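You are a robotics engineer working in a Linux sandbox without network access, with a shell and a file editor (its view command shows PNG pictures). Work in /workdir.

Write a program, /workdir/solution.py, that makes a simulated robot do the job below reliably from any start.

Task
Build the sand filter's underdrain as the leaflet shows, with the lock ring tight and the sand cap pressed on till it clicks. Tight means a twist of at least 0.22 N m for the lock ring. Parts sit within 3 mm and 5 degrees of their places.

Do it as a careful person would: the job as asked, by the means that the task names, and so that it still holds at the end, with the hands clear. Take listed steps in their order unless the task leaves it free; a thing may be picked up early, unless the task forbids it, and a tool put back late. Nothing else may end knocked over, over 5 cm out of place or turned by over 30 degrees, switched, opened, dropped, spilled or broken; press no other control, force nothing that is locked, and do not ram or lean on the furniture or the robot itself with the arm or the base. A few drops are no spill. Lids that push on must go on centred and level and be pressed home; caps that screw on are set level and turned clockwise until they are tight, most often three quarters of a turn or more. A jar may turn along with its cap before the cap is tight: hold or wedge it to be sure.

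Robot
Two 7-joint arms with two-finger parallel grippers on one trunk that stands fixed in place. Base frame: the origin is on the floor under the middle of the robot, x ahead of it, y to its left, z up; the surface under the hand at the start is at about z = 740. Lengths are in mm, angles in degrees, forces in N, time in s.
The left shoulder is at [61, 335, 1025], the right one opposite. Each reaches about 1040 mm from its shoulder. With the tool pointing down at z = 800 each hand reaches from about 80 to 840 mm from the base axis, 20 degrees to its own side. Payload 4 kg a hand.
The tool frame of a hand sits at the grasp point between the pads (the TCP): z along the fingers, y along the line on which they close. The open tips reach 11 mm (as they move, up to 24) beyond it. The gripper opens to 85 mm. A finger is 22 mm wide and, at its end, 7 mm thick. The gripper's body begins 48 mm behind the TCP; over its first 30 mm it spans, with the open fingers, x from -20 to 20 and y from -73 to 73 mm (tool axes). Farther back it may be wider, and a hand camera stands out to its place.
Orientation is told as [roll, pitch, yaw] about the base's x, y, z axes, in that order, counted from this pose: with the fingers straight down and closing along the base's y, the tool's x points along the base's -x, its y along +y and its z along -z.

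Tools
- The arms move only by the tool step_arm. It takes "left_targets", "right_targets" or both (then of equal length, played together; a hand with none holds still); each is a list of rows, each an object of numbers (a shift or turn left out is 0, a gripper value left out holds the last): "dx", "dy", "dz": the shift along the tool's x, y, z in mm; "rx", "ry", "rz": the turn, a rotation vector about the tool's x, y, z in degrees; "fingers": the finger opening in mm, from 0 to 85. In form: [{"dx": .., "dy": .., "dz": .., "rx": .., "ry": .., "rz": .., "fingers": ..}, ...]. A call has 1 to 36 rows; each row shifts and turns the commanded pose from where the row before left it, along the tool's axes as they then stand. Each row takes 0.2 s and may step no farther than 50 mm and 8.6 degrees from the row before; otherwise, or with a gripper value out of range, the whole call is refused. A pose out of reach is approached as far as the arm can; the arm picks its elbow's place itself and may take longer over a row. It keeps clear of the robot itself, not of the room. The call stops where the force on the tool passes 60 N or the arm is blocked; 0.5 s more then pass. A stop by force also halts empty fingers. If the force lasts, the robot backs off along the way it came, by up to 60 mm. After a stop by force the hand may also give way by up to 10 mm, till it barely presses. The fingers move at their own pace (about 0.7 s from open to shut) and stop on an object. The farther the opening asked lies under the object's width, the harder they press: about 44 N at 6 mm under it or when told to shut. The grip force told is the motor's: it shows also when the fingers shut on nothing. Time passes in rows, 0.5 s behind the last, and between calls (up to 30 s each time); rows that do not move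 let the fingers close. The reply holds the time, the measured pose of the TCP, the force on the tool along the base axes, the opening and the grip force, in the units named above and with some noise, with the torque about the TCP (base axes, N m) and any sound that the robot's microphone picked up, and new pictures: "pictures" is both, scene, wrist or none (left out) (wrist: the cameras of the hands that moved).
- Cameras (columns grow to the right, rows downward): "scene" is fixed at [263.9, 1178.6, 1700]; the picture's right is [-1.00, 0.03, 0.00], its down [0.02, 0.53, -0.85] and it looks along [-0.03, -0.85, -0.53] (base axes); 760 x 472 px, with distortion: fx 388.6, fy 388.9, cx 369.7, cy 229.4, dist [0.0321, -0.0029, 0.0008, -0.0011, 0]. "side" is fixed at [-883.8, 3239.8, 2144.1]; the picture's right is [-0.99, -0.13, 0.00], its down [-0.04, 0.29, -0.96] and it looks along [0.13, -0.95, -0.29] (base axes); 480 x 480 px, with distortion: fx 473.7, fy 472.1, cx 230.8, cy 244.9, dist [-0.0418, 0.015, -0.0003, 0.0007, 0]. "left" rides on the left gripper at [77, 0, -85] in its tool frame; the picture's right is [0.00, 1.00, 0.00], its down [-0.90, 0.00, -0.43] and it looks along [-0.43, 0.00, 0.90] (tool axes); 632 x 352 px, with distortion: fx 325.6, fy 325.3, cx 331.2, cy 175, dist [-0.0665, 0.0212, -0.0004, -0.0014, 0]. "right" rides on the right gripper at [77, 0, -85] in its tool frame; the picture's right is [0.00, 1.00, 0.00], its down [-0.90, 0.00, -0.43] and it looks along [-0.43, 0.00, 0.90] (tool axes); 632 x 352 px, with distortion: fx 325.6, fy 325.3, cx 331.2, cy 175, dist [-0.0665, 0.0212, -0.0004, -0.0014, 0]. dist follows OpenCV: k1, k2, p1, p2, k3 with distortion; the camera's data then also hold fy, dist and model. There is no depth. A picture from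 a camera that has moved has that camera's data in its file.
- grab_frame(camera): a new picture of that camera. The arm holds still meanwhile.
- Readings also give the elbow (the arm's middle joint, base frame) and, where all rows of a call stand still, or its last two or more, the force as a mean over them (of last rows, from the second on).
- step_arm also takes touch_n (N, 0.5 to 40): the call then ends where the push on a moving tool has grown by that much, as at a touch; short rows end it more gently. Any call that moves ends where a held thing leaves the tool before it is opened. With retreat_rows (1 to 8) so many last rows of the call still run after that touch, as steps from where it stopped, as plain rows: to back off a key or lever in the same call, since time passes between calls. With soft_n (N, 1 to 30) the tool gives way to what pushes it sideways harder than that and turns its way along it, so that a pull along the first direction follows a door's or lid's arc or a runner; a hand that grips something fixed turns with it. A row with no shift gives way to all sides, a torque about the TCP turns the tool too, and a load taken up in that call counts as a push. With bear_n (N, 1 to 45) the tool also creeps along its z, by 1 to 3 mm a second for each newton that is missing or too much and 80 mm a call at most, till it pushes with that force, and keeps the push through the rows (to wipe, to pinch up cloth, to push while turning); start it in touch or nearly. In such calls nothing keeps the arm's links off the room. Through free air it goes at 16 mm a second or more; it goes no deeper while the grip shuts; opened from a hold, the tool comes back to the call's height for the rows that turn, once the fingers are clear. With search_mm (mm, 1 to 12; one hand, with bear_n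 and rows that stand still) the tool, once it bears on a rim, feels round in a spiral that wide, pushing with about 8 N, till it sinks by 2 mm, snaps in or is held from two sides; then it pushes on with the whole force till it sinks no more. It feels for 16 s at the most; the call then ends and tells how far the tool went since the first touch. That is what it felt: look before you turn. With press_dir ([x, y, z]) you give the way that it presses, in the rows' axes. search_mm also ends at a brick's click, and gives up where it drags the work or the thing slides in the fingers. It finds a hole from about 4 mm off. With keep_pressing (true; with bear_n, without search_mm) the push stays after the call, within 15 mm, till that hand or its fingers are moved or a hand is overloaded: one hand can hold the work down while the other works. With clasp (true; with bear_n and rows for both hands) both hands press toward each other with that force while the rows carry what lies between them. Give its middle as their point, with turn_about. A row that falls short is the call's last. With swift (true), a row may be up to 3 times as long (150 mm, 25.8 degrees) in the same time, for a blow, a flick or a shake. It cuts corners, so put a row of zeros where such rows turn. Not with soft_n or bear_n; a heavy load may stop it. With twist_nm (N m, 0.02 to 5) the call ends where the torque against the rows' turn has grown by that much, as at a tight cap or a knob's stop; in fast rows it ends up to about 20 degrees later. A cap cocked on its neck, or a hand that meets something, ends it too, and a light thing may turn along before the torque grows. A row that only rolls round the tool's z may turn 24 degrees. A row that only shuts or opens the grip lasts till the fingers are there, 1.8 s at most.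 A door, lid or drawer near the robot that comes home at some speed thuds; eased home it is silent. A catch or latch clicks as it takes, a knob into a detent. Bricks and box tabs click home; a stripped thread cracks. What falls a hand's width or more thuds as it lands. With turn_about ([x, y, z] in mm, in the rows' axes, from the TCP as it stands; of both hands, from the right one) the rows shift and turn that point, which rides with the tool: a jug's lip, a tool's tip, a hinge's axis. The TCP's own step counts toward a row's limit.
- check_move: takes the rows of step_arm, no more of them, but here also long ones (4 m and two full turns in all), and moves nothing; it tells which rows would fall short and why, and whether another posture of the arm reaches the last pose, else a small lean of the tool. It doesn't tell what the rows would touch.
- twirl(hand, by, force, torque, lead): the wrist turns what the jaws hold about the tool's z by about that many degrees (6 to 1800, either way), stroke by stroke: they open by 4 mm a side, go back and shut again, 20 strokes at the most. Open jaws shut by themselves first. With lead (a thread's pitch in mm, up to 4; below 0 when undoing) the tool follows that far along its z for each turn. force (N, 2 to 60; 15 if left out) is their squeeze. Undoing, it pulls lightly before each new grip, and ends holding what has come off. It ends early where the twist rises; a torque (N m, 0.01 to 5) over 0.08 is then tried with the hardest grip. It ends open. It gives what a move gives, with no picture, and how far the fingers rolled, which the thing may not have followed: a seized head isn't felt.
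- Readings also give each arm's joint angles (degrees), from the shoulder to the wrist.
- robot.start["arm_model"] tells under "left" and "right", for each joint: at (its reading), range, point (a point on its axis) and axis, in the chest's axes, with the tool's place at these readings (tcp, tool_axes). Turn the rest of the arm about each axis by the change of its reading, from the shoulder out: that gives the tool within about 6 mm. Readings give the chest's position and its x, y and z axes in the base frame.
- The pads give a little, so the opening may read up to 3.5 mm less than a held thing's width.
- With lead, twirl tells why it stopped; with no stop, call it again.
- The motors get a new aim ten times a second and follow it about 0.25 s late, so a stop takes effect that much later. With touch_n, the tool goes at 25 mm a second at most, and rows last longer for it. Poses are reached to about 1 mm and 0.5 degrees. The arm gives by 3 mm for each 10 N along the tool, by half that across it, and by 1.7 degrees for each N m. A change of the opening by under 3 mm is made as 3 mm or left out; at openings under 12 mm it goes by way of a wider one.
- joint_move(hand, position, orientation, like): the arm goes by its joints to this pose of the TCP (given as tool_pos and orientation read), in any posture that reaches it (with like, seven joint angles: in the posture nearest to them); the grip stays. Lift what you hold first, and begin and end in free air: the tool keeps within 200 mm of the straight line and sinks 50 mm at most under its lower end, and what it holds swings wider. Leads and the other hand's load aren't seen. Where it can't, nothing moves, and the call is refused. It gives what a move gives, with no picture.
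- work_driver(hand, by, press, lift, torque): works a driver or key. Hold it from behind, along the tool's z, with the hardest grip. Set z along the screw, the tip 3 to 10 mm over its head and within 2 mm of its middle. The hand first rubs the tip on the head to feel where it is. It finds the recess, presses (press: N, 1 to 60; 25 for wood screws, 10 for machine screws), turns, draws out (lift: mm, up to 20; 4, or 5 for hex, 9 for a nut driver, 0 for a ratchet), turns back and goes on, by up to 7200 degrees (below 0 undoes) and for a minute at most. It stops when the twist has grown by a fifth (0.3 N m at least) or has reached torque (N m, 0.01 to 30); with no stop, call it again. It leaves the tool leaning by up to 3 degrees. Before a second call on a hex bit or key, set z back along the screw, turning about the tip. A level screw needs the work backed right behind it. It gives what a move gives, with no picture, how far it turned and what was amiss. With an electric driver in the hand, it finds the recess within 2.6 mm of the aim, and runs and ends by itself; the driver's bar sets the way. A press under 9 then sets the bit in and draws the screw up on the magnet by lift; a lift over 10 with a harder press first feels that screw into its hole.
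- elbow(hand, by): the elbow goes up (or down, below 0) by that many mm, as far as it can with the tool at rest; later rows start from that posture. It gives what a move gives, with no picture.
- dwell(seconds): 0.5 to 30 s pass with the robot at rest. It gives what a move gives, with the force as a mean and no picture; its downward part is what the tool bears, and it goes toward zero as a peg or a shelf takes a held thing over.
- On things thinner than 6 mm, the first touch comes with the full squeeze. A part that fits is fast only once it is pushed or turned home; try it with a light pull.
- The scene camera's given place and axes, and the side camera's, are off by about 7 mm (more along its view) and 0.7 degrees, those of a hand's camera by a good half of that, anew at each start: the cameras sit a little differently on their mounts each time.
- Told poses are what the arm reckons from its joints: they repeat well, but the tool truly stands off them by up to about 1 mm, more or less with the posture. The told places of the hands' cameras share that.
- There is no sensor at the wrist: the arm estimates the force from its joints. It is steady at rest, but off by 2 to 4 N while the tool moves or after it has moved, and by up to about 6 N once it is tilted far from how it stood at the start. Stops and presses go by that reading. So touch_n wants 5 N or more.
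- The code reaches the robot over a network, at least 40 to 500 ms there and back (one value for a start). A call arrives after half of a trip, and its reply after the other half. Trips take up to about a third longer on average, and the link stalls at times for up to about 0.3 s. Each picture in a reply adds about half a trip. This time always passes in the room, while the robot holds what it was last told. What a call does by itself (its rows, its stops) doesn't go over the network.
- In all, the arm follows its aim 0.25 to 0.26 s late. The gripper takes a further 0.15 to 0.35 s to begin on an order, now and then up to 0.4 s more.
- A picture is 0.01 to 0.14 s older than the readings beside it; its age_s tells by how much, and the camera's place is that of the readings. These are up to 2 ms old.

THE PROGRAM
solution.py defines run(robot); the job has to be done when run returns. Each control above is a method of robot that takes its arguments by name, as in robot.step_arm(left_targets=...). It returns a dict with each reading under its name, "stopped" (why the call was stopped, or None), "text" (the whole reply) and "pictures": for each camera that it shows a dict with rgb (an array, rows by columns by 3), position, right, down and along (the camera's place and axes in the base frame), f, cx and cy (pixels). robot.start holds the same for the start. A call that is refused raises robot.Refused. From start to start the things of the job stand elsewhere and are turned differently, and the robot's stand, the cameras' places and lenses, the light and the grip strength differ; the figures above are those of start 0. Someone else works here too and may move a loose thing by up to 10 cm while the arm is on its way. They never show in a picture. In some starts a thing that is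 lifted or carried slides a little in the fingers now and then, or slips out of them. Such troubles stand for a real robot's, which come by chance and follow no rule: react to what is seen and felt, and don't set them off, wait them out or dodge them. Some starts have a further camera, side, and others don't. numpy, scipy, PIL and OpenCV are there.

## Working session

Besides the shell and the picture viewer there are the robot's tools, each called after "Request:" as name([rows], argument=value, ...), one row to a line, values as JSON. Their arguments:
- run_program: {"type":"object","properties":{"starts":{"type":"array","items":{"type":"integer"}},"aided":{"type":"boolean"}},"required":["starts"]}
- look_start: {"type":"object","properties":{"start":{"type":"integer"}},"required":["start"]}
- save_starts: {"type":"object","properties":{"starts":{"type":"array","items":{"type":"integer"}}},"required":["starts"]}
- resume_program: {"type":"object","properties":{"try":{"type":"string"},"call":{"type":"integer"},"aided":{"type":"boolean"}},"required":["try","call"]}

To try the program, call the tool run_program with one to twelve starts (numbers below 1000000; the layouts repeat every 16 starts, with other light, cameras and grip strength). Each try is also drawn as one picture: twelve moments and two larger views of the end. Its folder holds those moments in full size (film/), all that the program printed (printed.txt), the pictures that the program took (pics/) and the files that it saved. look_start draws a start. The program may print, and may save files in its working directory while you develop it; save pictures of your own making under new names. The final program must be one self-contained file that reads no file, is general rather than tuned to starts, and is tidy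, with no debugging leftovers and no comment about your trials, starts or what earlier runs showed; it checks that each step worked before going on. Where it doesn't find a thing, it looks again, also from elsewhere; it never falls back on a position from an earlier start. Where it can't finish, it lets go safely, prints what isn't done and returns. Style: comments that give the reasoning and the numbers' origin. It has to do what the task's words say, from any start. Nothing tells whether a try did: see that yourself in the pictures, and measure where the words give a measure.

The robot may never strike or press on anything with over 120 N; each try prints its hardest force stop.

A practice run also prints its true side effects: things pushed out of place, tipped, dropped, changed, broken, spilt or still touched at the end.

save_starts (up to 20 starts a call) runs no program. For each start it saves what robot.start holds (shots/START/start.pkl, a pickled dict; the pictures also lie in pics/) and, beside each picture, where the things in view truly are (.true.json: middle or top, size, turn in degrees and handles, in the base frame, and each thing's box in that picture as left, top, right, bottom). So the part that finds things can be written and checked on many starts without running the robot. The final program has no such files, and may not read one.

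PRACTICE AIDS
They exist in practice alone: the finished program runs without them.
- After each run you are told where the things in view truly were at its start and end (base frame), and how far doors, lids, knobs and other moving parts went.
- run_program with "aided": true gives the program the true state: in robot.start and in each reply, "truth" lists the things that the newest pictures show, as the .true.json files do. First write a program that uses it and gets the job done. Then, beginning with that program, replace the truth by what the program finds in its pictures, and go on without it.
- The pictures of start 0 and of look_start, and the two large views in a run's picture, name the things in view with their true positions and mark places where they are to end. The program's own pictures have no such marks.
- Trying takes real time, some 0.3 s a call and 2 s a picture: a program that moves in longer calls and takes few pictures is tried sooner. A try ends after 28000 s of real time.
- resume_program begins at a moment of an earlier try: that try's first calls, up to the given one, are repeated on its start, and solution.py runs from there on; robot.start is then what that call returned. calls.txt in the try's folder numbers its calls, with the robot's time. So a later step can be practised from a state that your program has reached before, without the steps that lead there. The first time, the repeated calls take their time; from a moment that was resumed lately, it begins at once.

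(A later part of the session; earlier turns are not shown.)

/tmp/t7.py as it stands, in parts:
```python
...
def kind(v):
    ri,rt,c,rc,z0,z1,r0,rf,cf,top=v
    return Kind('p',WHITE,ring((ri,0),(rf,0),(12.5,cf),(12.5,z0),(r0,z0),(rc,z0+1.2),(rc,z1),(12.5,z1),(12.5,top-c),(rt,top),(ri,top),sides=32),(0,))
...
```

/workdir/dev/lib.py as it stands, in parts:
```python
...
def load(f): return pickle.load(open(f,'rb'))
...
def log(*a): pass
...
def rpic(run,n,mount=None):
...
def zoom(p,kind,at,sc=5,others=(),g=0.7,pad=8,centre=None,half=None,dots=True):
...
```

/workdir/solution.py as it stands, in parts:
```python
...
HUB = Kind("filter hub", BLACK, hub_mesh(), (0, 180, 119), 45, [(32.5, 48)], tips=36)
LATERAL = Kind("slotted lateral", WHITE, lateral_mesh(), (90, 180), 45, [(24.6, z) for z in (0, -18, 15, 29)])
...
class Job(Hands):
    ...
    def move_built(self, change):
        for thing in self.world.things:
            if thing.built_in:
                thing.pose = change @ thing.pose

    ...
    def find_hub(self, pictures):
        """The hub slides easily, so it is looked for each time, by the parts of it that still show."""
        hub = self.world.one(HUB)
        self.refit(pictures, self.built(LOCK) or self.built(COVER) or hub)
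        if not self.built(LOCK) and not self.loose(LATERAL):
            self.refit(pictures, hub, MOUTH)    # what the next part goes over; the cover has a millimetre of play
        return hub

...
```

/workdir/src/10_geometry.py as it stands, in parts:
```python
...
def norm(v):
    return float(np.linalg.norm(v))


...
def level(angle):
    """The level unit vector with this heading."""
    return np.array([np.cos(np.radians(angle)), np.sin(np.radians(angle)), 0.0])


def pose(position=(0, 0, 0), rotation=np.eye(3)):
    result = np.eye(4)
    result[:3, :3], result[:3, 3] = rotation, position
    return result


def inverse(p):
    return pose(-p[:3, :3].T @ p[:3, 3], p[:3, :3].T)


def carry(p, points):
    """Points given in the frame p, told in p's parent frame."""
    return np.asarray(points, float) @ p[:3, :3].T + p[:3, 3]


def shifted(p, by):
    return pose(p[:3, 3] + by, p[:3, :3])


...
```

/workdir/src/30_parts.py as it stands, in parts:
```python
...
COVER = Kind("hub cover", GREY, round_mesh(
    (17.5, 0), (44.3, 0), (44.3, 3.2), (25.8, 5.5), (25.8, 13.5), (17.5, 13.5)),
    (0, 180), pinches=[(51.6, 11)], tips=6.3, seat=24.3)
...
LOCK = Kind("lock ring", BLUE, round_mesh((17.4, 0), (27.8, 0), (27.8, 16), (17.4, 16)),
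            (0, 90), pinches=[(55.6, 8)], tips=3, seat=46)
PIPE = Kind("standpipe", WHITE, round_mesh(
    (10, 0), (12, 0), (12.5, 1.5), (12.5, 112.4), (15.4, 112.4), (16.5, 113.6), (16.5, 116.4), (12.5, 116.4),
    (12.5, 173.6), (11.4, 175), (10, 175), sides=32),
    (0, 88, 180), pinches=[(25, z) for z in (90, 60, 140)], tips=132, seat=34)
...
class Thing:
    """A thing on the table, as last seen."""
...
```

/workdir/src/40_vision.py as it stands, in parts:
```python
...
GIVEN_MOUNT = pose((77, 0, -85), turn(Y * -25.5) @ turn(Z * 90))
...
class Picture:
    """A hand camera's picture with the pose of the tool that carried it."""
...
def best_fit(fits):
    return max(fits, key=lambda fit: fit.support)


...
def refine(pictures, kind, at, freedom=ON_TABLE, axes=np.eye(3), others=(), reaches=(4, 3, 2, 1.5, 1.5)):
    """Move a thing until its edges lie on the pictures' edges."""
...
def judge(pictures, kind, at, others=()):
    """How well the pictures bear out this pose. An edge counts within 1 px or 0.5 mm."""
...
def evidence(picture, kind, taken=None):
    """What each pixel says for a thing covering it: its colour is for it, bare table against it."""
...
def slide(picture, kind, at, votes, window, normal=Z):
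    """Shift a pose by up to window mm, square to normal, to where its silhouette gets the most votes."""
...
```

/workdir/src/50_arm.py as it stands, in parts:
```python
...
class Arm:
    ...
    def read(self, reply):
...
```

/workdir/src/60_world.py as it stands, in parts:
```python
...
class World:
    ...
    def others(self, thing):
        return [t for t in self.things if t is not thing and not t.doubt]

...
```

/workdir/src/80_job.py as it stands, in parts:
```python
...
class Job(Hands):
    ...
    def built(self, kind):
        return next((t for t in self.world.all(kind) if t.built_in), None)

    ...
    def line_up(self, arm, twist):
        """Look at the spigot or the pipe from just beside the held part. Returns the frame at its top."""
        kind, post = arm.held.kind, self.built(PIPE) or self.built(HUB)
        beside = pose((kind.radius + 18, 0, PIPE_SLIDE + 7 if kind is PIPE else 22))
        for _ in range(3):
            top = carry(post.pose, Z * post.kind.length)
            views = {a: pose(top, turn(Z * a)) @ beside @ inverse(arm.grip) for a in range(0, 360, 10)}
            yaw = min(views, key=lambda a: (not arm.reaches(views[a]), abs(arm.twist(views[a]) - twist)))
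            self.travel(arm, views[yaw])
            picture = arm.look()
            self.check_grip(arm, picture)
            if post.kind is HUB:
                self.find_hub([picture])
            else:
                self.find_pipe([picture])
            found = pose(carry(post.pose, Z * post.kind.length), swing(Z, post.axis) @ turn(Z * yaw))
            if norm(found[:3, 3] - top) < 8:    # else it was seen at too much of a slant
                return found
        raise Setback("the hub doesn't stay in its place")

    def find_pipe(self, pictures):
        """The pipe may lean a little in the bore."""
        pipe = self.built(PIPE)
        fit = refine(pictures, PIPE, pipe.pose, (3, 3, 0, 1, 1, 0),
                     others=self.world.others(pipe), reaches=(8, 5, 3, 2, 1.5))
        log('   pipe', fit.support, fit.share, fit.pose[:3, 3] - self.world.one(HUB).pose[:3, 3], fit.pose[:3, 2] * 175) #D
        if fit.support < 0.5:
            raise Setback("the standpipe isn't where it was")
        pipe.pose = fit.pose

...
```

View /tmp/a.png

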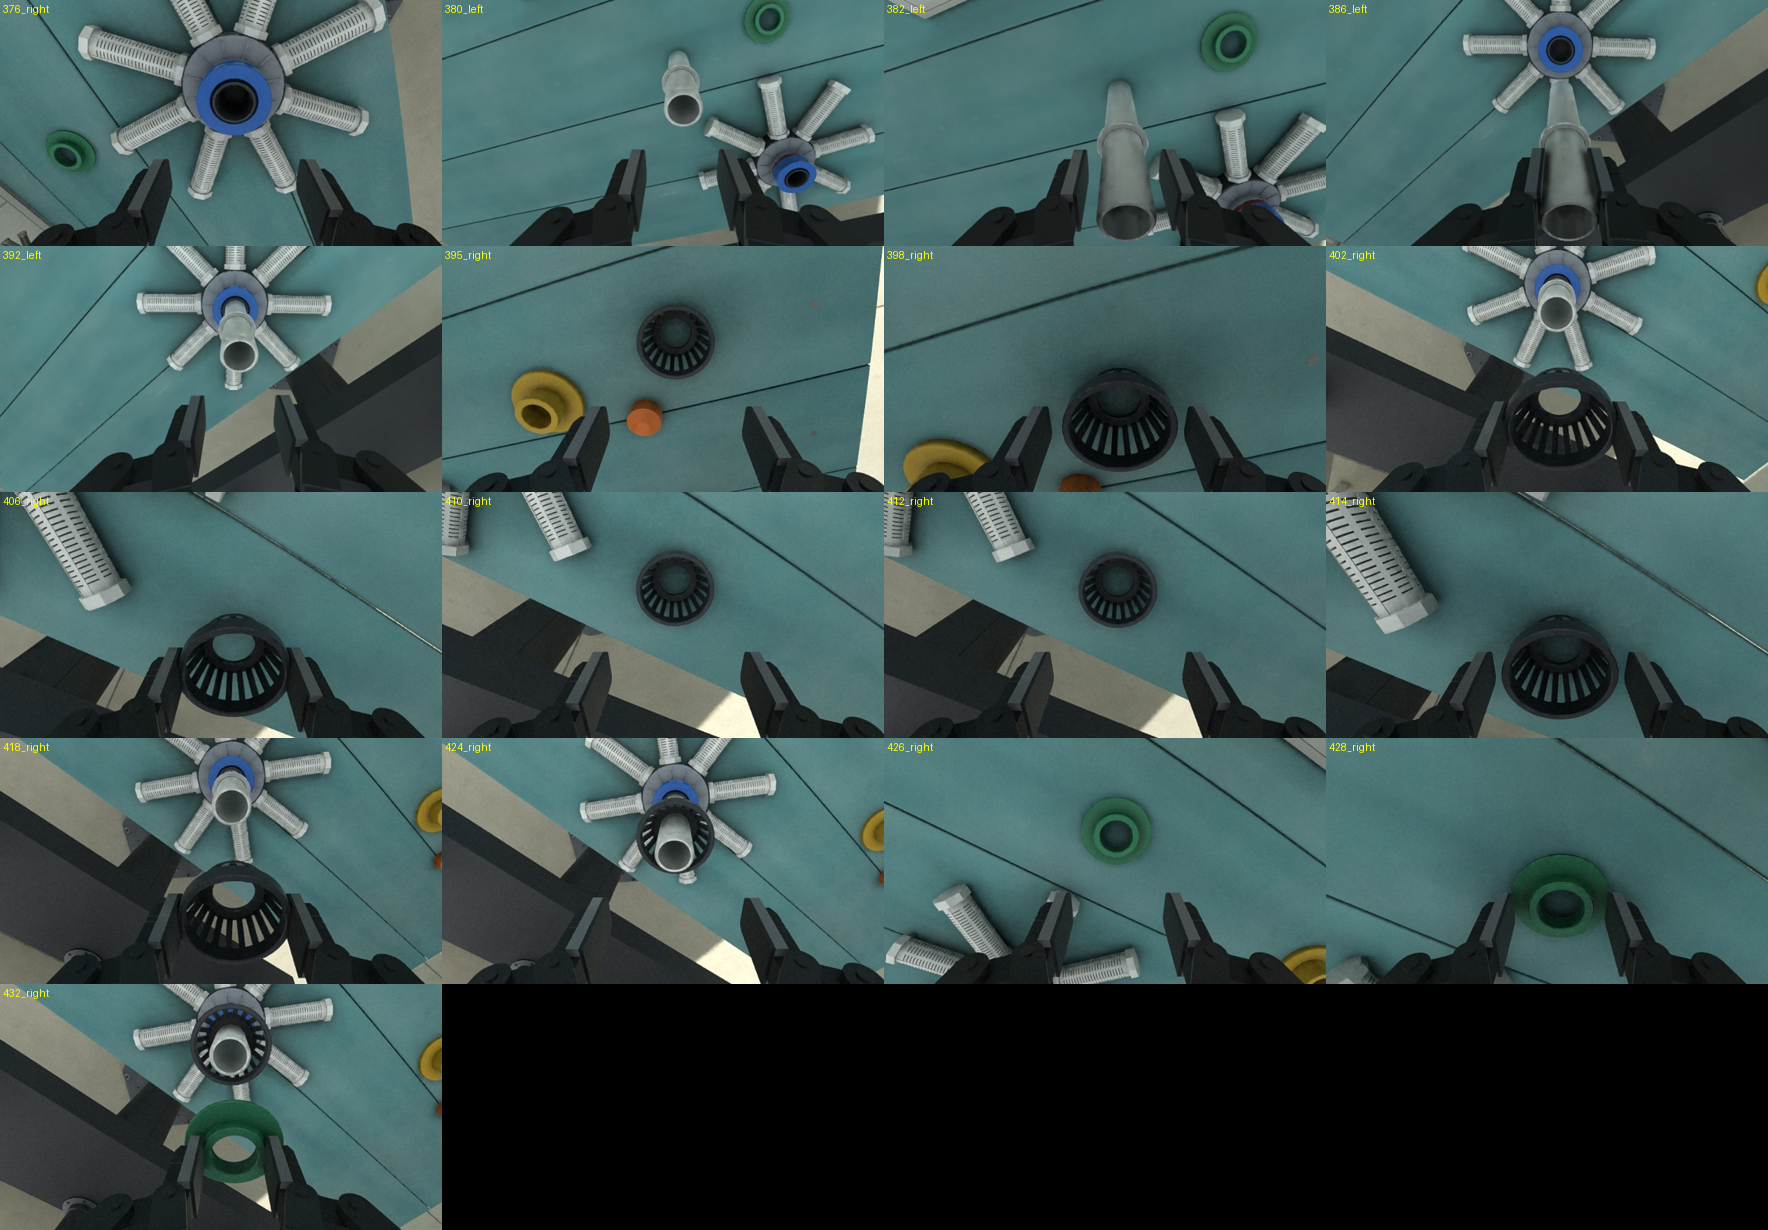

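View /tmp/b.png

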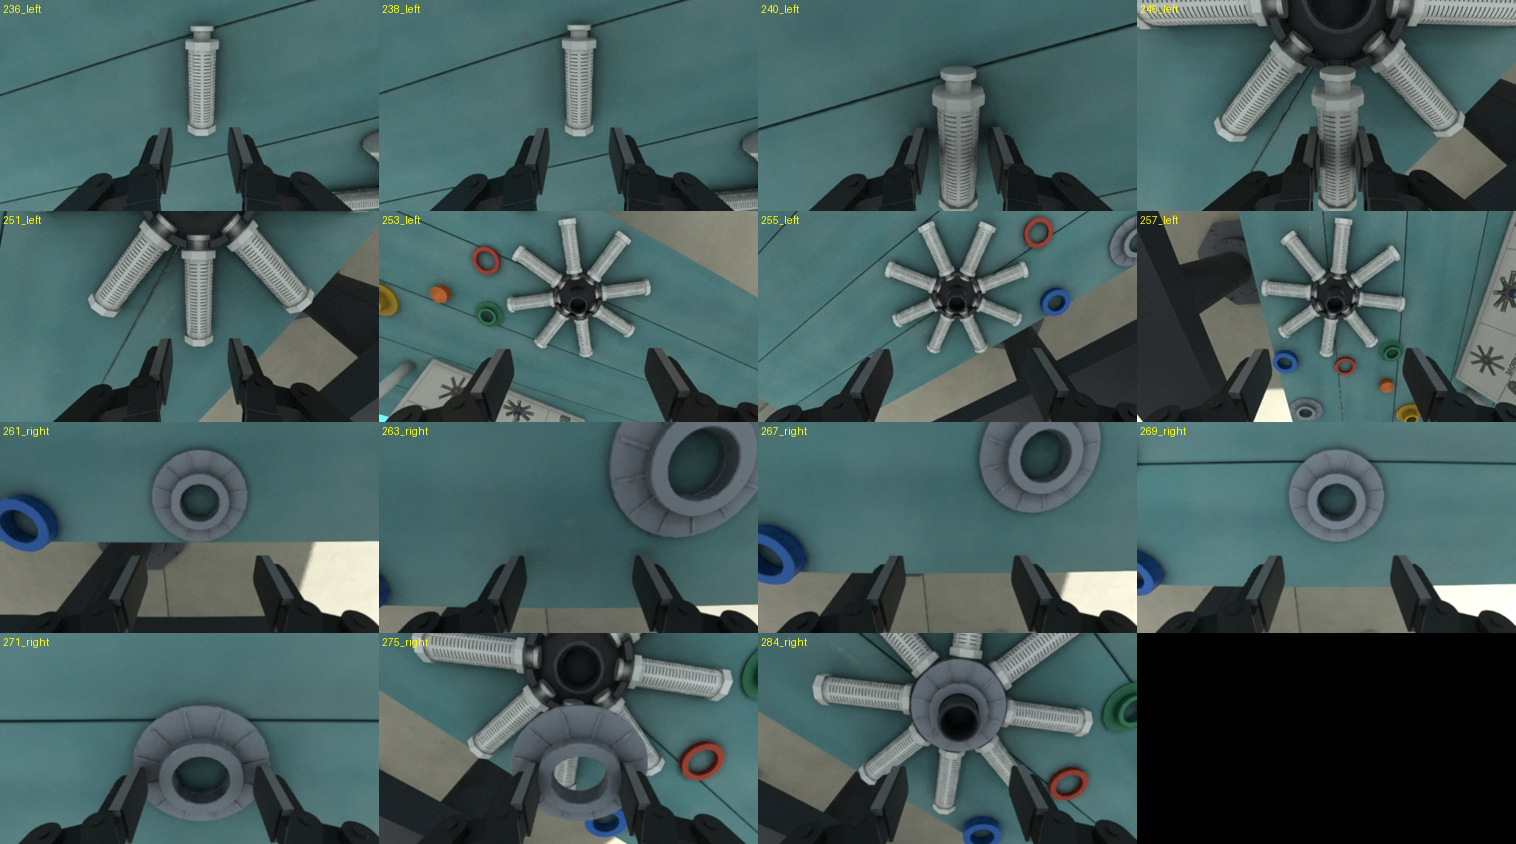

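```bash
cd /workdir && cat dev/lib.py; cat runs/065_start408/pics/402_right.json; sed -n '/^def refine/,/^def /p' src/40_vision.py; grep -n "class Picture" -A45 src/40_vision.py; grep -h "   pipe " runs/0{28,29,30,31,32,33,34,35,36,37,38,39,40,41,43}_*/log.txt 2>/dev/null | awk '{print $3}' | sort -n | tr '\n' ' '
```

```text
import pickle,json,glob,time,sys,os
for _f in sorted(glob.glob('/workdir/src/*.py')): exec(compile(open(_f).read(),_f,'exec'))
np.set_printoptions(precision=2,suppress=True,linewidth=160)
PAL=np.array([(255,255,255),(200,150,170),(30,30,30),(0,0,255),(0,140,255),(0,230,230),(0,200,0),(255,60,0),(120,110,50),(90,0,90)],np.uint8)
def load(f): return pickle.load(open(f,'rb'))
def start_pic(s,h):
    st=load(f'/workdir/shots/{s}/start.pkl')
    return Picture(st['pictures'][h],pose(st[h+'_tool_pos'],from_rpy(*st[h+'_orientation'])),st[h+'_opening'],GIVEN_MOUNT)
def overlay(p,items,sc=1,cls=False):
    im=PAL[p.classes] if cls else np.ascontiguousarray(p.data['rgb'][:,:,::-1])
    im=cv2.resize(im,None,fx=sc,fy=sc,interpolation=cv2.INTER_CUBIC)
    for k,at in items:
        e=p.edges(k,at,2)
        for q,o in zip(p.project(e.points),e.offset): cv2.circle(im,tuple(np.round((q+.5)*sc-.5).astype(int).tolist()),0 if sc<2 else 1,(0,255,255) if abs(o)<1 else (255,0,255),-1)
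    return im
def grid(ims,cols,f='/tmp/a.png'):
    ims=list(ims)
    while len(ims)%cols: ims.append(ims[0]*0)
    cv2.imwrite(f,np.vstack([np.hstack(ims[i:i+cols]) for i in range(0,len(ims),cols)]))
def log(*a): pass
def truth(*a): pass
KINDS={k.name:k for k in PARTS+(HOLDER,LEAFLET)}
def rpic(run,n,mount=None):
    "picture n of a run, and the World as it stood before it"
    f='/workdir/runs/%s/p%03d'%(run,n); d=load(f+'.pkl'); data=dict(d['data'],rgb=cv2.imread(f+'.png')[:,:,::-1].copy())
    p=Picture(data,d['tool'],d['opening'],mount if mount is not None else GIVEN_MOUNT if d['mount'] is None else d['mount']); p.side=d['side']; p.n=n; p.opening=d['opening']; p.mount=d['mount']
    w=World(); w.table,w.border=d['table'],d['border']; w.held=None
    for n_,at,b,dd,h in d['things']:
        t=Thing(KINDS[n_],at); t.built_in,t.doubt=b,dd; w.things.append(t)
        if h: w.held=t
    return p,w
def zoom(p,kind,at,sc=5,others=(),g=0.7,pad=8,centre=None,half=None,dots=True):
    px=p.project(carry(at,kind.mesh.points)); lo=px.min(0)-pad; hi=px.max(0)+pad
    if half: c=p.project(carry(at,[kind.middle if centre is None else centre]))[0]; lo,hi=c-half,c+half
    lo=np.floor(lo).astype(int); sz=(np.array([2*half]*2) if half else np.ceil(hi).astype(int)-lo)
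    im=np.ascontiguousarray(p.data['rgb'][:,:,::-1]); im=cut(im,lo,sz[::-1]); im=(255*(im/255.)**g).astype(np.uint8)
    im=cv2.resize(im,None,fx=sc,fy=sc,interpolation=cv2.INTER_CUBIC)
    e=p.edges(kind,at,2,others)
    if dots:
        for q,o,w_,c in zip(p.project(e.points),e.offset,e.weight,e.contour): cv2.circle(im,tuple(np.round((q-lo+.5)*sc-.5).astype(int).tolist()),1,((0,255,255) if c else (0,255,0)) if abs(o)<1 and w_>.3 else (255,0,255),-1)
    return im
{"position": [476.3, 12.2, 1093.8], "right": [0.5005, -0.8657, -0.0024], "down": [-0.7819, -0.4532, 0.428], "along": [-0.3716, -0.2123, -0.9038], "f": 325.6, "cx": 331.2, "cy": 175.0, "fy": 325.3, "dist": [-0.0665, 0.0212, -0.0004, -0.0014, 0], "model": "radial", "age_s": 0.031}def refine(pictures, kind, at, freedom=ON_TABLE, axes=np.eye(3), others=(), reaches=(4, 3, 2, 1.5, 1.5)):
    """Move a thing until its edges lie on the pictures' edges."""
    freedom, total = np.array(freedom, float), np.zeros(6)
    if not kind.period:                         # a round thing's turn about its axis doesn't show
        freedom[3:] *= np.abs(at[:3, 2] @ axes) < 0.97
    for reach in reaches:
        frame = pose(carry(at, kind.middle), axes)
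        found = [picture.edges(kind, at, reach, others) for picture in pictures]
        gain = np.vstack([motion_gain(e, frame) for e in found]) * freedom
        offset = np.concatenate([e.offset for e in found])
        # Neighbouring edge points err together, so each counts as a fifth of a measurement.
        weight = np.concatenate([robust(e, reach) for e in found]) * 0.2
        step = np.linalg.solve(gain.T @ (gain * weight[:, None]) + np.eye(6), gain.T @ (weight * offset) - total)
        total += step
        at = moved(at, frame, step * freedom)
    return judge(pictures, kind, at, others)


def judge(pictures, kind, at, others=()):
44:class Picture:
45-    """A hand camera's picture with the pose of the tool that carried it."""
46-
47-    def __init__(self, data, tool, opening, mount):
48-        self.data = data #D
49-        self.tool = tool
50-        self.lens = np.array([[data["f"], 0, data["cx"]], [0, data.get("fy", data["f"]), data["cy"]], [0, 0, 1]])
51-        self.dist = np.array(data.get("dist", np.zeros(5)), float)
52-        rgb = np.asarray(data["rgb"], np.float32)
53-        self.classes, brightness = colour_classes(rgb)
54-        self.rgb = cv2.GaussianBlur(rgb, (0, 0), 0.6) * (120 / brightness)
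55-        self.height, self.width = self.classes.shape
56-        self.mount_at(mount)
57-        fingers = np.zeros_like(self.classes)
58-        for block in finger_blocks(opening):
59-            cv2.fillConvexPoly(fingers, cv2.convexHull(self.project(carry(tool, block)).astype(np.int32)), 1)
60-        # 4 mm of mounting error shifts the fingers by 11 px until the mount has been measured.
61-        margin = 27 if mount is GIVEN_MOUNT else 7
62-        self.classes[cv2.dilate(fingers, np.ones((margin, margin))) > 0] = HIDDEN
63-
64-    def mount_at(self, mount):
65-        self.camera = self.tool @ mount
66-        self.eye = self.camera[:3, 3]
67-
68-    def project(self, points):
69-        local = (points - self.eye) @ self.camera[:3, :3]
70-        # The lens formula holds inside the picture only, so what lies far outside is pinned there.
71-        x, y = np.clip(local[..., :2] / np.maximum(local[..., 2:], 1.0), -2, 2).T
72-        k1, k2, p1, p2, k3 = self.dist
73-        rr = x * x + y * y
74-        gain = 1 + rr * (k1 + rr * (k2 + rr * k3))
75-        bent = np.array([x * gain + 2 * p1 * x * y + p2 * (rr + 2 * x * x),
76-                         y * gain + p1 * (rr + 2 * y * y) + 2 * p2 * x * y]).T
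77-        return bent * np.diag(self.lens)[:2] + self.lens[:2, 2]
78-
79-    def on_plane(self, pixels, point, normal=Z):
80-        """Where the rays through these pixels meet a plane."""
81-        flat = cv2.undistortPoints(np.array(pixels, float).reshape(-1, 1, 2), self.lens, self.dist)[:, 0]
82-        rays = np.column_stack([flat, np.ones(len(flat))]) @ self.camera[:3, :3].T
83-        return self.eye + rays * (np.dot(point - self.eye, normal) / (rays @ normal))[:, None]
84-
85-    def class_at(self, pixels):
86-        u, v = np.round(pixels).astype(int).T
87-        inside = (u >= 2) & (v >= 2) & (u < self.width - 2) & (v < self.height - 2)
88-        return np.where(inside, self.classes[v * inside, u * inside], HIDDEN)
89-
holder holder holder holder holder holder holder holder holder holder holder holder holder holder holder holder holder holder holder holder holder holder holder holder holder holder holder holder holder holder holder holder holder holder 0.63 0.71 0.81 0.81 0.81 0.82 0.86 0.86 0.86 0.86 0.86 0.86 0.87 0.87 0.87 0.89 0.89 0.89 0.9 0.91 0.91 0.92 0.92 0.93 0.93 0.93 0.93 0.93 0.93 0.94 0.94 0.94 0.94 0.94 0.95 0.95 0.95 0.95 0.95 0.95 0.95 0.95 0.95 0.96 0.96 0.96 0.97 0.97 0.97 0.97 0.97 0.98 0.98 0.98 0.98 0.98 0.98 0.98 0.98 0.98 0.98 0.98 0.98 0.98 0.98 0.98 0.98 0.98 0.98 0.99 0.99 0.99 0.99 0.99 0.99 0.99 0.99 0.99 0.99 0.99 0.99 1.0 1.0 1.0 1.0 1.0 1.0 1.0 1.0 1.0 1.0 1.0 1.0 1.0 1.0 1.0 1.0 1.0 1.0 
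```

```bash
cd /workdir && export OMP_NUM_THREADS=1 OPENBLAS_NUM_THREADS=1 && grep -n "def slide" -A22 src/40_vision.py; grep -n "^def judge" -A22 src/40_vision.py; cat > /tmp/pp.py <<'E'
import sys; sys.path.insert(0,'/workdir/dev')
from lib import *
def jpic(f,opening):
    d=json.load(open(f+'.json')); d['rgb']=cv2.imread(f+'.png')[:,:,::-1].copy()
    cam=pose(np.array(d['position']),np.array([d['right'],d['down'],d['along']]).T)
    m=GIVEN_MOUNT.copy()
    return Picture(d,cam@inverse(m),opening,m)
p=jpic('/workdir/runs/065_start408/pics/402_right',57)
base=pose((452,0.5,861-87.5))
def fp(at,others): return refine([p],PIPE,at,(3,3,0,1,1,0),others=others,reaches=(8,5,3,2,1.5))
fits=[fp(shifted(base,np.array([x,y,0.])),()) for x in range(-8,9,2) for y in range(-8,9,2)]
b=best_fit(fits); print(b.support,b.share,b.pose[:3,3],b.pose[:3,2]*175)
top=carry(b.pose,Z*175); c=pose((top[0],top[1],base[2,3]))
oth=[Thing(LOCK,pose((top[0],top[1],786.))),Thing(COVER,pose((top[0],top[1],764.)))]
for y in range(-5,6):
    print(' '.join('%.2f'%fp(shifted(c,np.array([x,y,0.])),oth).support for x in range(-5,6)))
print('with slide')
v=evidence(p,PIPE)
for y in range(-5,6,2):
    print(' '.join('%.2f'%fp(slide(p,PIPE,shifted(c,np.array([x,y,0.])),v,5)[1],oth).support for x in range(-5,6,2)))
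cv2.imwrite('/tmp/a.png',zoom(p,PIPE,b.pose,7,oth,pad=20))
E
python3 /tmp/pp.py
```

```text
242:def slide(picture, kind, at, votes, window, normal=Z):
243-    """Shift a pose by up to window mm, square to normal, to where its silhouette gets the most votes."""
244-    middle = carry(at, kind.middle)
245-    mask, corner = picture.stencil(kind, at)
246-    pad = int(min(window * picture.scale(middle), 150)) + 1
247-    sums = cv2.matchTemplate(cut(votes, corner - pad, np.add(mask.shape, 2 * pad)), mask.astype(np.float32), cv2.TM_CCORR)
248-    v, u = np.indices(sums.shape) - pad
249-    best = np.argmax(sums - 0.02 * np.hypot(u, v))      # ties go to the smaller shift
250-    pixel = picture.project(middle[None]) + [u.flat[best], v.flat[best]]
251-    return sums.flat[best], shifted(at, picture.on_plane(pixel, middle, normal)[0] - middle)
252-
253-
254-def coverage(picture, kind, at, votes):
255-    """The votes under a silhouette: their sum, and their mean over what is in view."""
256-    under = picture.silhouette(kind, at) & (picture.classes != HIDDEN)
257-    total = float(votes[under].sum())
258-    return total, total / max(under.sum(), 1)
259-
260-
261-def refind(pictures, kind, at, window, freedom=ON_TABLE, others=()):
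262-    """Fit a thing that may lie up to window mm off this pose. Its silhouette changes with its place, so it is slid twice."""
263-    picture = max(pictures, key=lambda p: p.edges(kind, at, 1).share)
264-    votes = evidence(picture, kind)
215:def judge(pictures, kind, at, others=()):
216-    """How well the pictures bear out this pose. An edge counts within 1 px or 0.5 mm."""
217-    hits, count, share = 0.0, 0, 0.0
218-    for picture in pictures:
219-        e = picture.edges(kind, at, max(1.0, 0.5 * picture.scale(carry(at, kind.middle))) + 1, others)
220-        near = np.abs(e.offset) < np.maximum(1.0, 0.5 * picture.scale(e.points))
221-        hits += np.sum(np.minimum(2 * e.weight, 1) * e.span * e.contour * near)
222-        count += np.sum(e.span * e.contour)
223-        share = max(share, e.share)
224-    return Fit(at, hits / max(count, 1), share)
225-
226-
227-def evidence(picture, kind, taken=None):
228-    """What each pixel says for a thing covering it: its colour is for it, bare table against it."""
229-    votes = np.full(10, -0.3, np.float32)
230-    votes[TEAL], votes[HIDDEN] = -1, 0
231-    if kind.colour in (WHITE, GREY):
232-        votes[[WHITE, GREY, BLACK]] = 0.3, 0.3, 0       # these two hues lie close, and slots look black
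233-    votes[kind.colour] = 1
234-    votes = votes[picture.classes]
235-    if kind is BASKET:                                  # the table shows between its slats
236-        votes = cv2.morphologyEx(votes, cv2.MORPH_CLOSE, np.ones((11, 11)))
237-    if taken is not None:
0.8705285021360335 1.0 [449.88  -1.25 773.5 ] [  0.02  -0.45 175.  ]
0.51 0.47 0.55 0.46 0.43 0.42 0.40 0.46 0.41 0.42 0.31
0.48 0.53 0.58 0.50 0.47 0.39 0.45 0.49 0.42 0.37 0.34
0.47 0.51 0.61 0.54 0.52 0.48 0.46 0.45 0.45 0.44 0.36
0.57 0.51 0.48 0.52 0.50 0.48 0.48 0.49 0.51 0.50 0.46
0.62 0.60 0.57 0.72 0.86 0.87 0.83 0.51 0.48 0.55 0.54
0.57 0.61 0.62 0.75 0.87 0.87 0.86 0.66 0.49 0.58 0.58
0.54 0.51 0.51 0.62 0.86 0.83 0.84 0.70 0.68 0.58 0.54
0.44 0.49 0.50 0.45 0.44 0.53 0.55 0.57 0.52 0.53 0.51
0.42 0.42 0.45 0.47 0.51 0.54 0.62 0.60 0.65 0.45 0.51
0.35 0.42 0.48 0.46 0.47 0.53 0.50 0.58 0.59 0.56 0.44
0.29 0.34 0.36 0.45 0.48 0.43 0.42 0.48 0.56 0.52 0.45
with slide
0.71 0.85 0.86 0.88 0.85 0.58
0.88 0.86 0.87 0.86 0.86 0.79
0.86 0.87 0.87 0.86 0.86 0.74
0.87 0.87 0.87 0.73 0.71 0.86
0.86 0.87 0.87 0.75 0.85 0.85
0.77 0.71 0.73 0.80 0.87 0.79
```

View /tmp/a.png

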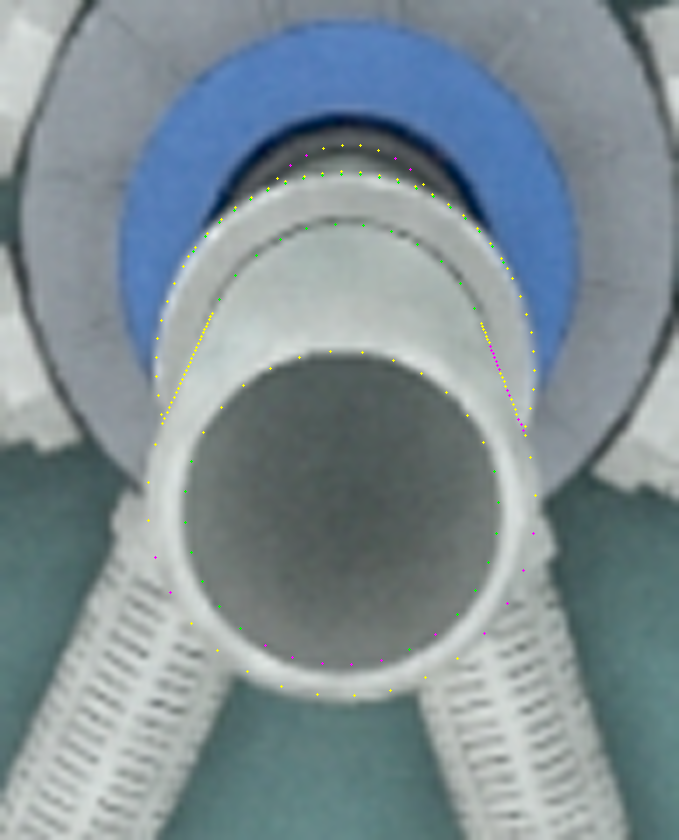

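```bash
cd /workdir && export OMP_NUM_THREADS=1 OPENBLAS_NUM_THREADS=1 && grep -n "^def best_fit" -A14 src/40_vision.py; python3 - <<'E'
p='src/80_job.py'; s=open(p).read()
old=s[s.index("    def find_pipe(self, pictures):"):s.index("        log('   pipe', fit.support")]
new='''    def find_pipe(self, picture):
        """The pipe may lean a little in the bore. Its wall is 2.5 mm thick, and a fit that starts
        over half of that off may take the inner edge for the outer, so it starts from several places."""
        pipe = self.built(PIPE)
        nearby = pipe.pose, slide(picture, PIPE, pipe.pose, evidence(picture, PIPE), 6)[1]
        starts = (shifted(at, X * x + Y * y) for x, y in product((0, -2.5, 2.5), repeat=2) for at in nearby)
        fit = best_fit(refine([picture], PIPE, start, (3, 3, 0, 1, 1, 0), others=self.world.others(pipe),
                              reaches=(8, 5, 3, 2, 1.5)) for start in starts)
'''
s=s.replace(old,new).replace("self.find_pipe([picture])","self.find_pipe(picture)")
open(p,'w').write(s)
E
grep -n "find_pipe" src/*.py; cat > /tmp/pq.py <<'E'
import sys; sys.path.insert(0,'/workdir/dev')
from lib import *
from multiprocessing import Pool
def one(a):
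    run,n=a; p,w=rpic(run,n); rng=np.random.default_rng(n)
    pipe=w.one(PIPE); at0=pipe.pose.copy()
    class J: world=w; built=staticmethod(lambda k:pipe)
    oldfit=lambda at: refine([p],PIPE,at,(3,3,0,1,1,0),others=w.others(pipe),reaches=(8,5,3,2,1.5))
    t=time.process_time(); Job.find_pipe(J,p); dt=time.process_time()-t
    ref=carry(pipe.pose,Z*175); sup=judge([p],PIPE,pipe.pose,w.others(pipe)).support; o0=oldfit(at0); out=[]
    for r in (1,2,3,4,5,6):
        st=shifted(at0,level(rng.uniform(0,360))*r); pipe.pose=st
        try: Job.find_pipe(J,p); e=norm(carry(pipe.pose,Z*175)-ref)
        except Setback: e=9
        out.append((e,norm(carry(oldfit(st).pose,Z*175)-ref)))
    return run,n,w.held.kind.name,sup,o0.support,norm(carry(o0.pose,Z*175)-ref),dt,np.array(out)
jobs=[]
for d in sorted(glob.glob('/workdir/runs/03[0-9]_*')+glob.glob('/workdir/runs/04[013]_*')):
    for f in sorted(glob.glob(d+'/p*.pkl'))[-22:]:
        k=load(f); th=k['things']
        if any(t[0]==PIPE.name and t[2] for t in th) and any(t[4] for t in th):
            top=[t[1] for t in th if t[0]==PIPE.name][0][:3,3]+Z*175
            if norm(k['tool'][:3,3]-top)<90: jobs.append((os.path.basename(d),int(os.path.basename(f)[1:4])))
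print(len(jobs))
with Pool(os.cpu_count()) as P: R=P.map(one,jobs)
E_=np.array([r[-1] for r in R])
print('share >0.5mm off, new',(E_[:,:,0]>0.5).mean(0),'old',(E_[:,:,1]>0.5).mean(0)); print('time',np.mean([r[6] for r in R]),max(r[6] for r in R),'min support',sorted(round(r[3],2) for r in R)[:8])
for r in R:
    if r[5]>0.4 or r[-1][:,0].max()>0.5: print(r[:3],np.round(r[3:6],2),r[-1][:,0])
E
nproc; time python3 /tmp/pq.py
```

```text
159:def best_fit(fits):
160-    return max(fits, key=lambda fit: fit.support)
161-
162-
163-def cut(image, corner, shape, fill=0):
164-    """A window of an image that may reach over its border."""
165-    shift = np.array([[1, 0, -corner[0]], [0, 1, -corner[1]]], float)
166-    return cv2.warpAffine(image, shift, (int(shape[1]), int(shape[0])), flags=cv2.INTER_NEAREST, borderValue=fill)
167-
168-
169-def distance_to_line(point, start, ends):
170-    rays = ends - start
171-    along = np.clip(rays @ (point - start) / np.sum(rays * rays, 1), 0, 1)
172-    return np.linalg.norm(start + along[:, None] * rays - point, axis=1)
173-
src/80_job.py:306:                self.find_pipe(picture)
src/80_job.py:312:    def find_pipe(self, picture):
1
90
share >0.5mm off, new [0.01 0.   0.   0.01 0.07 0.03] old [0.12 0.56 0.88 0.98 1.   1.  ]
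time 0.39090609824444505 0.4672658010000035 min support [np.float64(0.82), np.float64(0.82), np.float64(0.83), np.float64(0.86), np.float64(0.86), np.float64(0.87), np.float64(0.87), np.float64(0.87)]
('030_start10', 96, 'diffuser shield') [0.94 0.94 0.  ] [0.   0.01 0.   0.1  3.74 0.01]
('030_start9', 104, 'diffuser shield') [0.97 0.97 0.  ] [0.04 0.17 0.   0.   0.09 4.47]
('031_start12', 87, 'diffuser shield') [0.95 0.95 0.  ] [0.01 0.   0.01 0.09 3.47 0.  ]
('032_start102', 116, 'diffuser shield') [0.98 0.98 0.  ] [0.01 0.03 0.02 0.02 2.11 0.  ]
('032_start99', 94, 'diffuser shield') [1.  1.  0.1] [0.1  0.04 0.16 0.08 1.89 0.09]
('034_start105', 87, 'diffuser basket') [0.92 0.87 0.7 ] [0.25 0.09 0.02 0.01 0.01 0.01]
('034_start105', 91, 'diffuser shield') [0.97 0.97 0.  ] [0.   0.01 0.16 0.01 4.79 0.  ]
('034_start106', 98, 'diffuser shield') [0.92 0.92 0.  ] [0.01 0.02 0.   0.09 0.21 4.44]
('043_start209', 106, 'diffuser basket') [0.89 0.86 1.27] [1.27 0.15 0.08 1.25 1.4  1.27]
real	2m21.757s
user	4m23.493s
sys	0m0.505s
```

```bash
cd /workdir && export OMP_NUM_THREADS=1 OPENBLAS_NUM_THREADS=1; grep -nE "   pipe |lowered" runs/043_start209/log.txt | tail -8 | cut -c1-200; cat > /tmp/ph.py <<'E'
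import sys; sys.path.insert(0,'/workdir/dev')
from lib import *
from multiprocessing import Pool
def one(a):
    run,n=a; p,w=rpic(run,n); rng=np.random.default_rng(n)
    j=Job.__new__(Job); j.world=w; hub=w.one(HUB)
    saved=[t.pose.copy() for t in w.things]
    def go(d):
        for t,s in zip(w.things,saved): t.pose=s.copy()
        j.move_built(pose(d))
        try: j.find_hub([p])
        except Setback: return np.full(3,99.)
        return hub.pose[:3,3].copy()
    ref=go(np.zeros(3))
    return run,n,w.held.kind.name,np.array([norm(go(level(rng.uniform(0,360))*r)-ref) for r in (1,2,3,4,6,10,30)])
jobs=[]
for d in sorted(glob.glob('/workdir/runs/03[0-9]_*')+glob.glob('/workdir/runs/04[013]_*')):
    for f in sorted(glob.glob(d+'/p*.pkl')):
        k=load(f); th=k['things']
        h=[t for t in th if t[4]]; hub=[t for t in th if t[0]==HUB.name and t[2]]
        if h and hub and not any(t[0]==PIPE.name and t[2] for t in th) and h[0][0]!=HUB.name:
            n=int(os.path.basename(f)[1:4])
            if norm((k['tool'][:3,3]-hub[0][1][:3,3])[:2])<(90 if h[0][0]==LATERAL.name else 80) and (h[0][0]!=LATERAL.name or n%3==0): jobs.append((os.path.basename(d),n))
print(len(jobs))
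with Pool(2) as P: R=P.map(one,jobs)
for name in sorted({r[2] for r in R}):
    E_=np.array([r[-1] for r in R if r[2]==name]); print(name,len(E_),'>0.5:',(E_>0.5).mean(0),'setback',(E_>50).mean(0))
E
time python3 /tmp/ph.py
```

```text
304:[494]    lowered [ 0.31  0.34 -7.97] height 56.03 seat 46 [-2.3 -0.2  3.1]
369:[610]    lowered [ -1.08   0.58 -29.42] height 34.58 seat 34 [-3.9 -0.6  1.8]
394:[640]    pipe 0.86 0.94 [ 1.25 -0.36 34.  ] [ -0.22  -0.24 175.  ]
397:[646]    lowered [ -0.24  -0.25 -60.19] height 148.81 seat 149 [ 0.  -0.6  2.4]
410:[664]    pipe 0.98 0.68 [ 1.2   0.36 34.  ] [ -0.23  -0.15 175.  ]
415:[671]    lowered [  0.42   0.26 -27.85] height 181.15 seat 181 [1.4 1.1 1.6]
428:[689]    pipe 0.98 0.4 [ 1.01 -0.46 34.  ] [ -0.04  -0.12 175.  ]
432:[694]    lowered [ -0.31  -0.37 -11.15] height 197.85 seat 197.5 [-0.3 -0.7  1.1]
214
hub cover 33 >0.5: [0.18 0.12 0.18 0.09 0.18 0.24 0.48] setback [0.12 0.12 0.06 0.06 0.09 0.09 0.39]
lock ring 33 >0.5: [0.   0.   0.   0.   0.   0.   0.06] setback [0.   0.   0.   0.   0.   0.   0.06]
sealing ring 31 >0.5: [0. 0. 0. 0. 0. 0. 0.] setback [0. 0. 0. 0. 0. 0. 0.]
slotted lateral 86 >0.5: [0.02 0.05 0.03 0.02 0.02 0.08 0.78] setback [0.   0.   0.   0.   0.   0.01 0.71]
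standpipe 31 >0.5: [0.06 0.03 0.16 0.23 0.19 0.06 0.03] setback [0. 0. 0. 0. 0. 0. 0.]
real	1m9.531s
user	2m15.424s
sys	0m0.471s
```

```bash
cd /workdir && export OMP_NUM_THREADS=1 OPENBLAS_NUM_THREADS=1 && cat >> /tmp/ph.py <<'E'
for r in R:
    if r[-1][:5].max()>0.5: print(r[:3],r[-1])
E
python3 /tmp/ph.py | tail -n +7; sed -n '/    def track/,/    def missing/p' src/60_world.py | head -150
```

```text
('030_start10', 88, 'standpipe') [0.01 0.01 0.09 0.56 0.02 0.03 0.05]
('030_start8', 70, 'hub cover') [  2.13 739.79   2.16   0.   739.79   2.14   2.13]
('030_start9', 94, 'standpipe') [0.26 0.05 0.12 0.48 0.83 0.11 0.07]
('031_start12', 63, 'hub cover') [775.96   0.     0.   775.96   0.     0.   775.96]
('031_start13', 39, 'slotted lateral') [  0.03   0.51   0.03   0.01   0.01   0.02 710.61]
('031_start13', 67, 'hub cover') [711.56   0.     0.     0.     0.   711.56 711.56]
('031_start15', 54, 'slotted lateral') [  0.39   0.44   0.56   0.46   0.44   0.41 801.24]
('032_start100', 45, 'slotted lateral') [  0.06   0.53   0.08   0.11   0.04   0.29 784.04]
('032_start101', 104, 'standpipe') [0.05 0.33 0.25 0.36 0.54 0.22 0.25]
('032_start103', 81, 'standpipe') [0.08 0.11 0.07 0.88 0.05 0.07 0.09]
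('032_start96', 109, 'standpipe') [0.43 0.41 0.78 0.76 0.4  0.52 0.42]
('032_start97', 78, 'hub cover') [  0.     0.   807.84   0.   807.84 807.84 807.84]
('032_start97', 94, 'standpipe') [0.69 0.41 0.68 0.11 0.94 0.86 0.66]
('032_start98', 73, 'hub cover') [739.77 739.77 739.77   0.     2.3    2.27   0.  ]
('032_start99', 86, 'standpipe') [0.18 0.18 0.34 0.15 0.63 0.21 0.15]
('033_start98', 72, 'hub cover') [0.   0.01 2.36 0.   2.24 2.22 2.23]
('034_start108', 80, 'standpipe') [0.1  0.21 0.21 0.88 0.37 0.08 0.19]
('034_start109', 82, 'standpipe') [0.04 0.05 0.02 1.01 0.73 0.03 0.02]
('034_start111', 76, 'hub cover') [799.42   0.     2.51 799.42   0.     0.   799.42]
('034_start112', 86, 'standpipe') [0.56 0.31 0.83 1.03 0.3  0.06 0.09]
('034_start113', 54, 'slotted lateral') [0.72 0.73 0.72 0.72 0.69 0.68 0.9 ]
('034_start113', 97, 'standpipe') [0.06 0.68 0.53 0.26 0.58 0.16 0.42]
('034_start114', 80, 'hub cover') [  0.   739.33   0.     0.   739.33 739.33 739.33]
('034_start115', 90, 'hub cover') [  2.34 768.12   2.33   2.3    2.3    2.31   0.  ]
('043_start209', 98, 'standpipe') [0.13 0.42 0.85 0.56 0.18 0.23 0.3 ]
('043_start212', 60, 'slotted lateral') [0.57 0.57 0.57 0.57 0.57 0.5  0.72]
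    def track(self, picture, thing, window=12.0):
        """Refit a thing near its last pose. Returns the fit and the mean vote under it."""
        kind, others = thing.kind, self.others(thing)
        freedom = ON_TABLE if thing.ready(self.table) else PROPPED
        fit = refine([picture], kind, thing.pose, freedom, others=others, reaches=(3, 2, 1.5, 1.5))
        if fit.support < 0.85:
            fit = best_fit([fit, refind([picture], kind, thing.pose, window, freedom, others)])
        if kind is LATERAL and fit.share > 0.8:
            fit = right_way_round([picture], fit, freedom, others)
        return fit, coverage(picture, kind, fit.pose, evidence(picture, kind))[1]

    def locate(self, thing, pictures):
        """Find a thing that may have fallen over, or onto others, in pictures from different sides."""
        kind, others = thing.kind, self.others(thing)
        fits = [refine(pictures, kind, thing.pose, FREE, others=others)]
        if fits[0].support > 0.6 and not thing.ready(self.table):
            fits += look_alikes(pictures, kind, fits[0], others)
        takens = [off_table(picture) for picture in pictures]
        for picture, taken in zip(pictures, takens):
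            for other in others:
                if other.kind.colour in hues(kind) and picture.may_show(other):
                    taken |= grow(picture.silhouette(other.kind, other.pose), 8 if other.kind is LEAFLET else 2)
        tried = []
        for point in sightings(pictures, kind, takens, self.table):
            if max(f.support for f in fits) > 0.85 or len(tried) == 3:
                break
            views = [n for n, p in enumerate(pictures) if p.class_at(p.project(point[None]))[0] != HIDDEN][:3]
            if len(views) > 1 and all(norm(point - other) > 25 for other in tried):
                tried.append(point)
                fits += fit_anyhow([pictures[n] for n in views], kind, point, [takens[n] for n in views], others)
        fits = [f for f in fits
                if f.support > 0.6 and f.share > 0.35 and carry(f.pose, kind.mesh.points)[:, 2].min() > self.table - 5]
        log('   locate', kind.name, tried, [round(f.support, 2) for f in fits]) #D
        if fits:
            thing.pose, thing.doubt = best_fit(fits).pose, 0.0
            if thing.ready(self.table, 6, 4):
                thing.settle(self.table)
                thing.pose = refine(pictures, kind, thing.pose, others=others).pose
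            log('   located', thing.middle, 'tilt', thing.tilt, 'yaw', thing.yaw, 'low', thing.cloud[:, 2].min() - self.table) #D
        truth(kind.name) #D

    def observe(self, picture, skip=()):
        """Bring the map in line with a picture. Returns the things that it bears out."""
        taken, confirmed = off_table(picture), []
        for thing in self.things:
            if thing.doubt or not picture.may_show(thing):
                continue
            if thing.kind is not LEAFLET and not thing.built_in and thing not in skip:
                fit, vote = self.track(picture, thing)
                if fit.support > 0.65 and fit.share > 0.3 and vote > 0.2:
                    confirmed.append(thing)
                    if fit.share > 0.55:
                        thing.pose = fit.pose
                elif fit.share > 0.3 and (vote < -0.2 or fit.share > 0.7 and fit.support < 0.55 and thing.kind is not PIPE):
                    thing.doubt = 100.0         # it is gone from there, by 10 cm at most if someone moved it
                    continue
            taken |= grow(picture.silhouette(thing.kind, thing.pose), 8 if thing.kind is LEAFLET else 3)
        unsure = [t for t in self.things if t not in confirmed and not t.built_in and t not in skip]
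        kinds = [kind for kind in PARTS + (HOLDER,) if kind in self.missing() or any(t.kind is kind for t in unsure)]
        for kind, fit in detect(picture, kinds, taken, self.table, self.others(None)):
            found = Thing(kind, fit.pose)
            if fit.support < 0.7 or fit.share < 0.55 or self.room_on_table(found.middle) < 0:
                continue
            # It is a thing that was missed at its place, else a new one, else one that has moved unseen.
            same = sorted((t for t in unsure if t.kind is kind), key=lambda t: (not t.doubt, norm(t.middle - found.middle)))
            near = [t for t in same if norm(t.middle - found.middle) < (25 if not t.doubt else 130)]
            if not near and len(self.all(kind)) < (8 if kind is LATERAL else 1):
                self.things.append(found)
            elif same:
                found = (near + same)[0]
                unsure.remove(found)
            else:
                continue
            # One picture isn't enough to tell how a fallen thing lies.
            found.pose = fit.pose
            found.doubt = 0.0 if found.ready(self.table) else 30.0
            confirmed.append(found)
        return confirmed

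    def calibrate(self, arm, pictures):
        """Find the mount, and the table's height, at which the things keep their places in all these pictures."""
        things = [t for t in self.others(None) if t.kind in PARTS and t.kind is not PIPE]
        motion, errors = np.zeros(6), [np.inf]
        for window in (14, 4):
            seen = []
            for picture in pictures:
                for i, thing in enumerate(things):
                    if picture.may_show(thing):
                        fit, vote = self.track(picture, thing, window)
                        if fit.support > 0.7 and fit.share > 0.7 and vote > 0.3:
                            seen.append((picture, i, picture.project(carry(fit.pose, [thing.kind.middle]))[0]))
            if len(seen) < 12:
                return False
            middles = np.array([t.middle for t in things])

            def misfit(x):
                mount = moved(GIVEN_MOUNT, GIVEN_MOUNT, x[:6])
                places = middles + np.column_stack([x[7:].reshape(-1, 2), np.full(len(things), x[6])])
                for picture in pictures:
                    picture.mount_at(mount)
                pixels = np.concatenate([p.project(places[i:i + 1])[0] - pixel for p, i, pixel in seen])
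                # The task gives the mount's error as about 4 mm and 0.4 degrees; a sighting is good to 0.5 px.
                return np.concatenate([pixels / 0.5, x[:3] / 8, x[3:6] / 0.8, x[6:] / 30])

            x = least_squares(misfit, np.concatenate([motion, np.zeros(1 + 2 * len(things))]), loss="soft_l1").x
            errors, motion = np.abs(misfit(x)[:2 * len(seen)]) * 0.5, x[:6]
            for thing, shift in zip(things, x[7:].reshape(-1, 2)):
                thing.pose = shifted(thing.pose, (*shift, 0))
            self.set_table(self.table + x[6])
        arm.mount, arm.table = moved(GIVEN_MOUNT, GIVEN_MOUNT, motion), self.table
        return np.median(errors) < 0.8

    def set_table(self, height):
        for thing in self.things:
            thing.pose = shifted(thing.pose, Z * (height - self.table))
        self.table = height

    def obstacles(self, but=()):
        """Points on all things; one that has gone astray blocks the whole patch where it may be."""
        clouds = [np.zeros((0, 3))]
        for thing in self.things:
            if thing not in but:
                clouds.append(thing.cloud)
                if thing.doubt and thing.kind is PIPE:
                    clouds += [thing.cloud[::20] + r * level(a) for r in (50, 100) for a in range(0, 360, 20)]
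        return np.vstack(clouds)


def clearance(arm, p, opening, points, limit=40.0):
    """The least distance from the hand at pose p, its forearm and what it holds, to these points."""
    boxes = hand_boxes(opening)
    local = carry(inverse(p), points)
    local = local[(np.abs(local[:, :2]).max(1) < 100 + limit) & (local[:, 2] < boxes[0, 1, 2] + limit)]
    wrist, back = backed(p, HAND)[:3, 3], -arm.forearm(p)
    tall = points[points[:, 2] > wrist[2] - 50 - limit] - wrist
    forearm = np.linalg.norm(tall - np.clip(tall @ back, 0, FOREARM)[:, None] * back, axis=1) - 50       # it is 100 thick
    gap = min(gap_to_boxes(boxes, local), forearm.min(initial=limit))
    if arm.held is not None:
        gap = min(gap, thing_clearance(arm.held.kind, p @ arm.grip, points, limit))
    return gap


def headroom(arm, p, opening):
    """How far the hand behind the pads stays over the table."""
    return lowest(hand_boxes(opening)[2:], p) - arm.table


def thing_clearance(kind, at, points, limit=40.0):
    """The least distance from the cylinder round a thing to these points."""
    local = carry(inverse(at), points) - kind.middle
```

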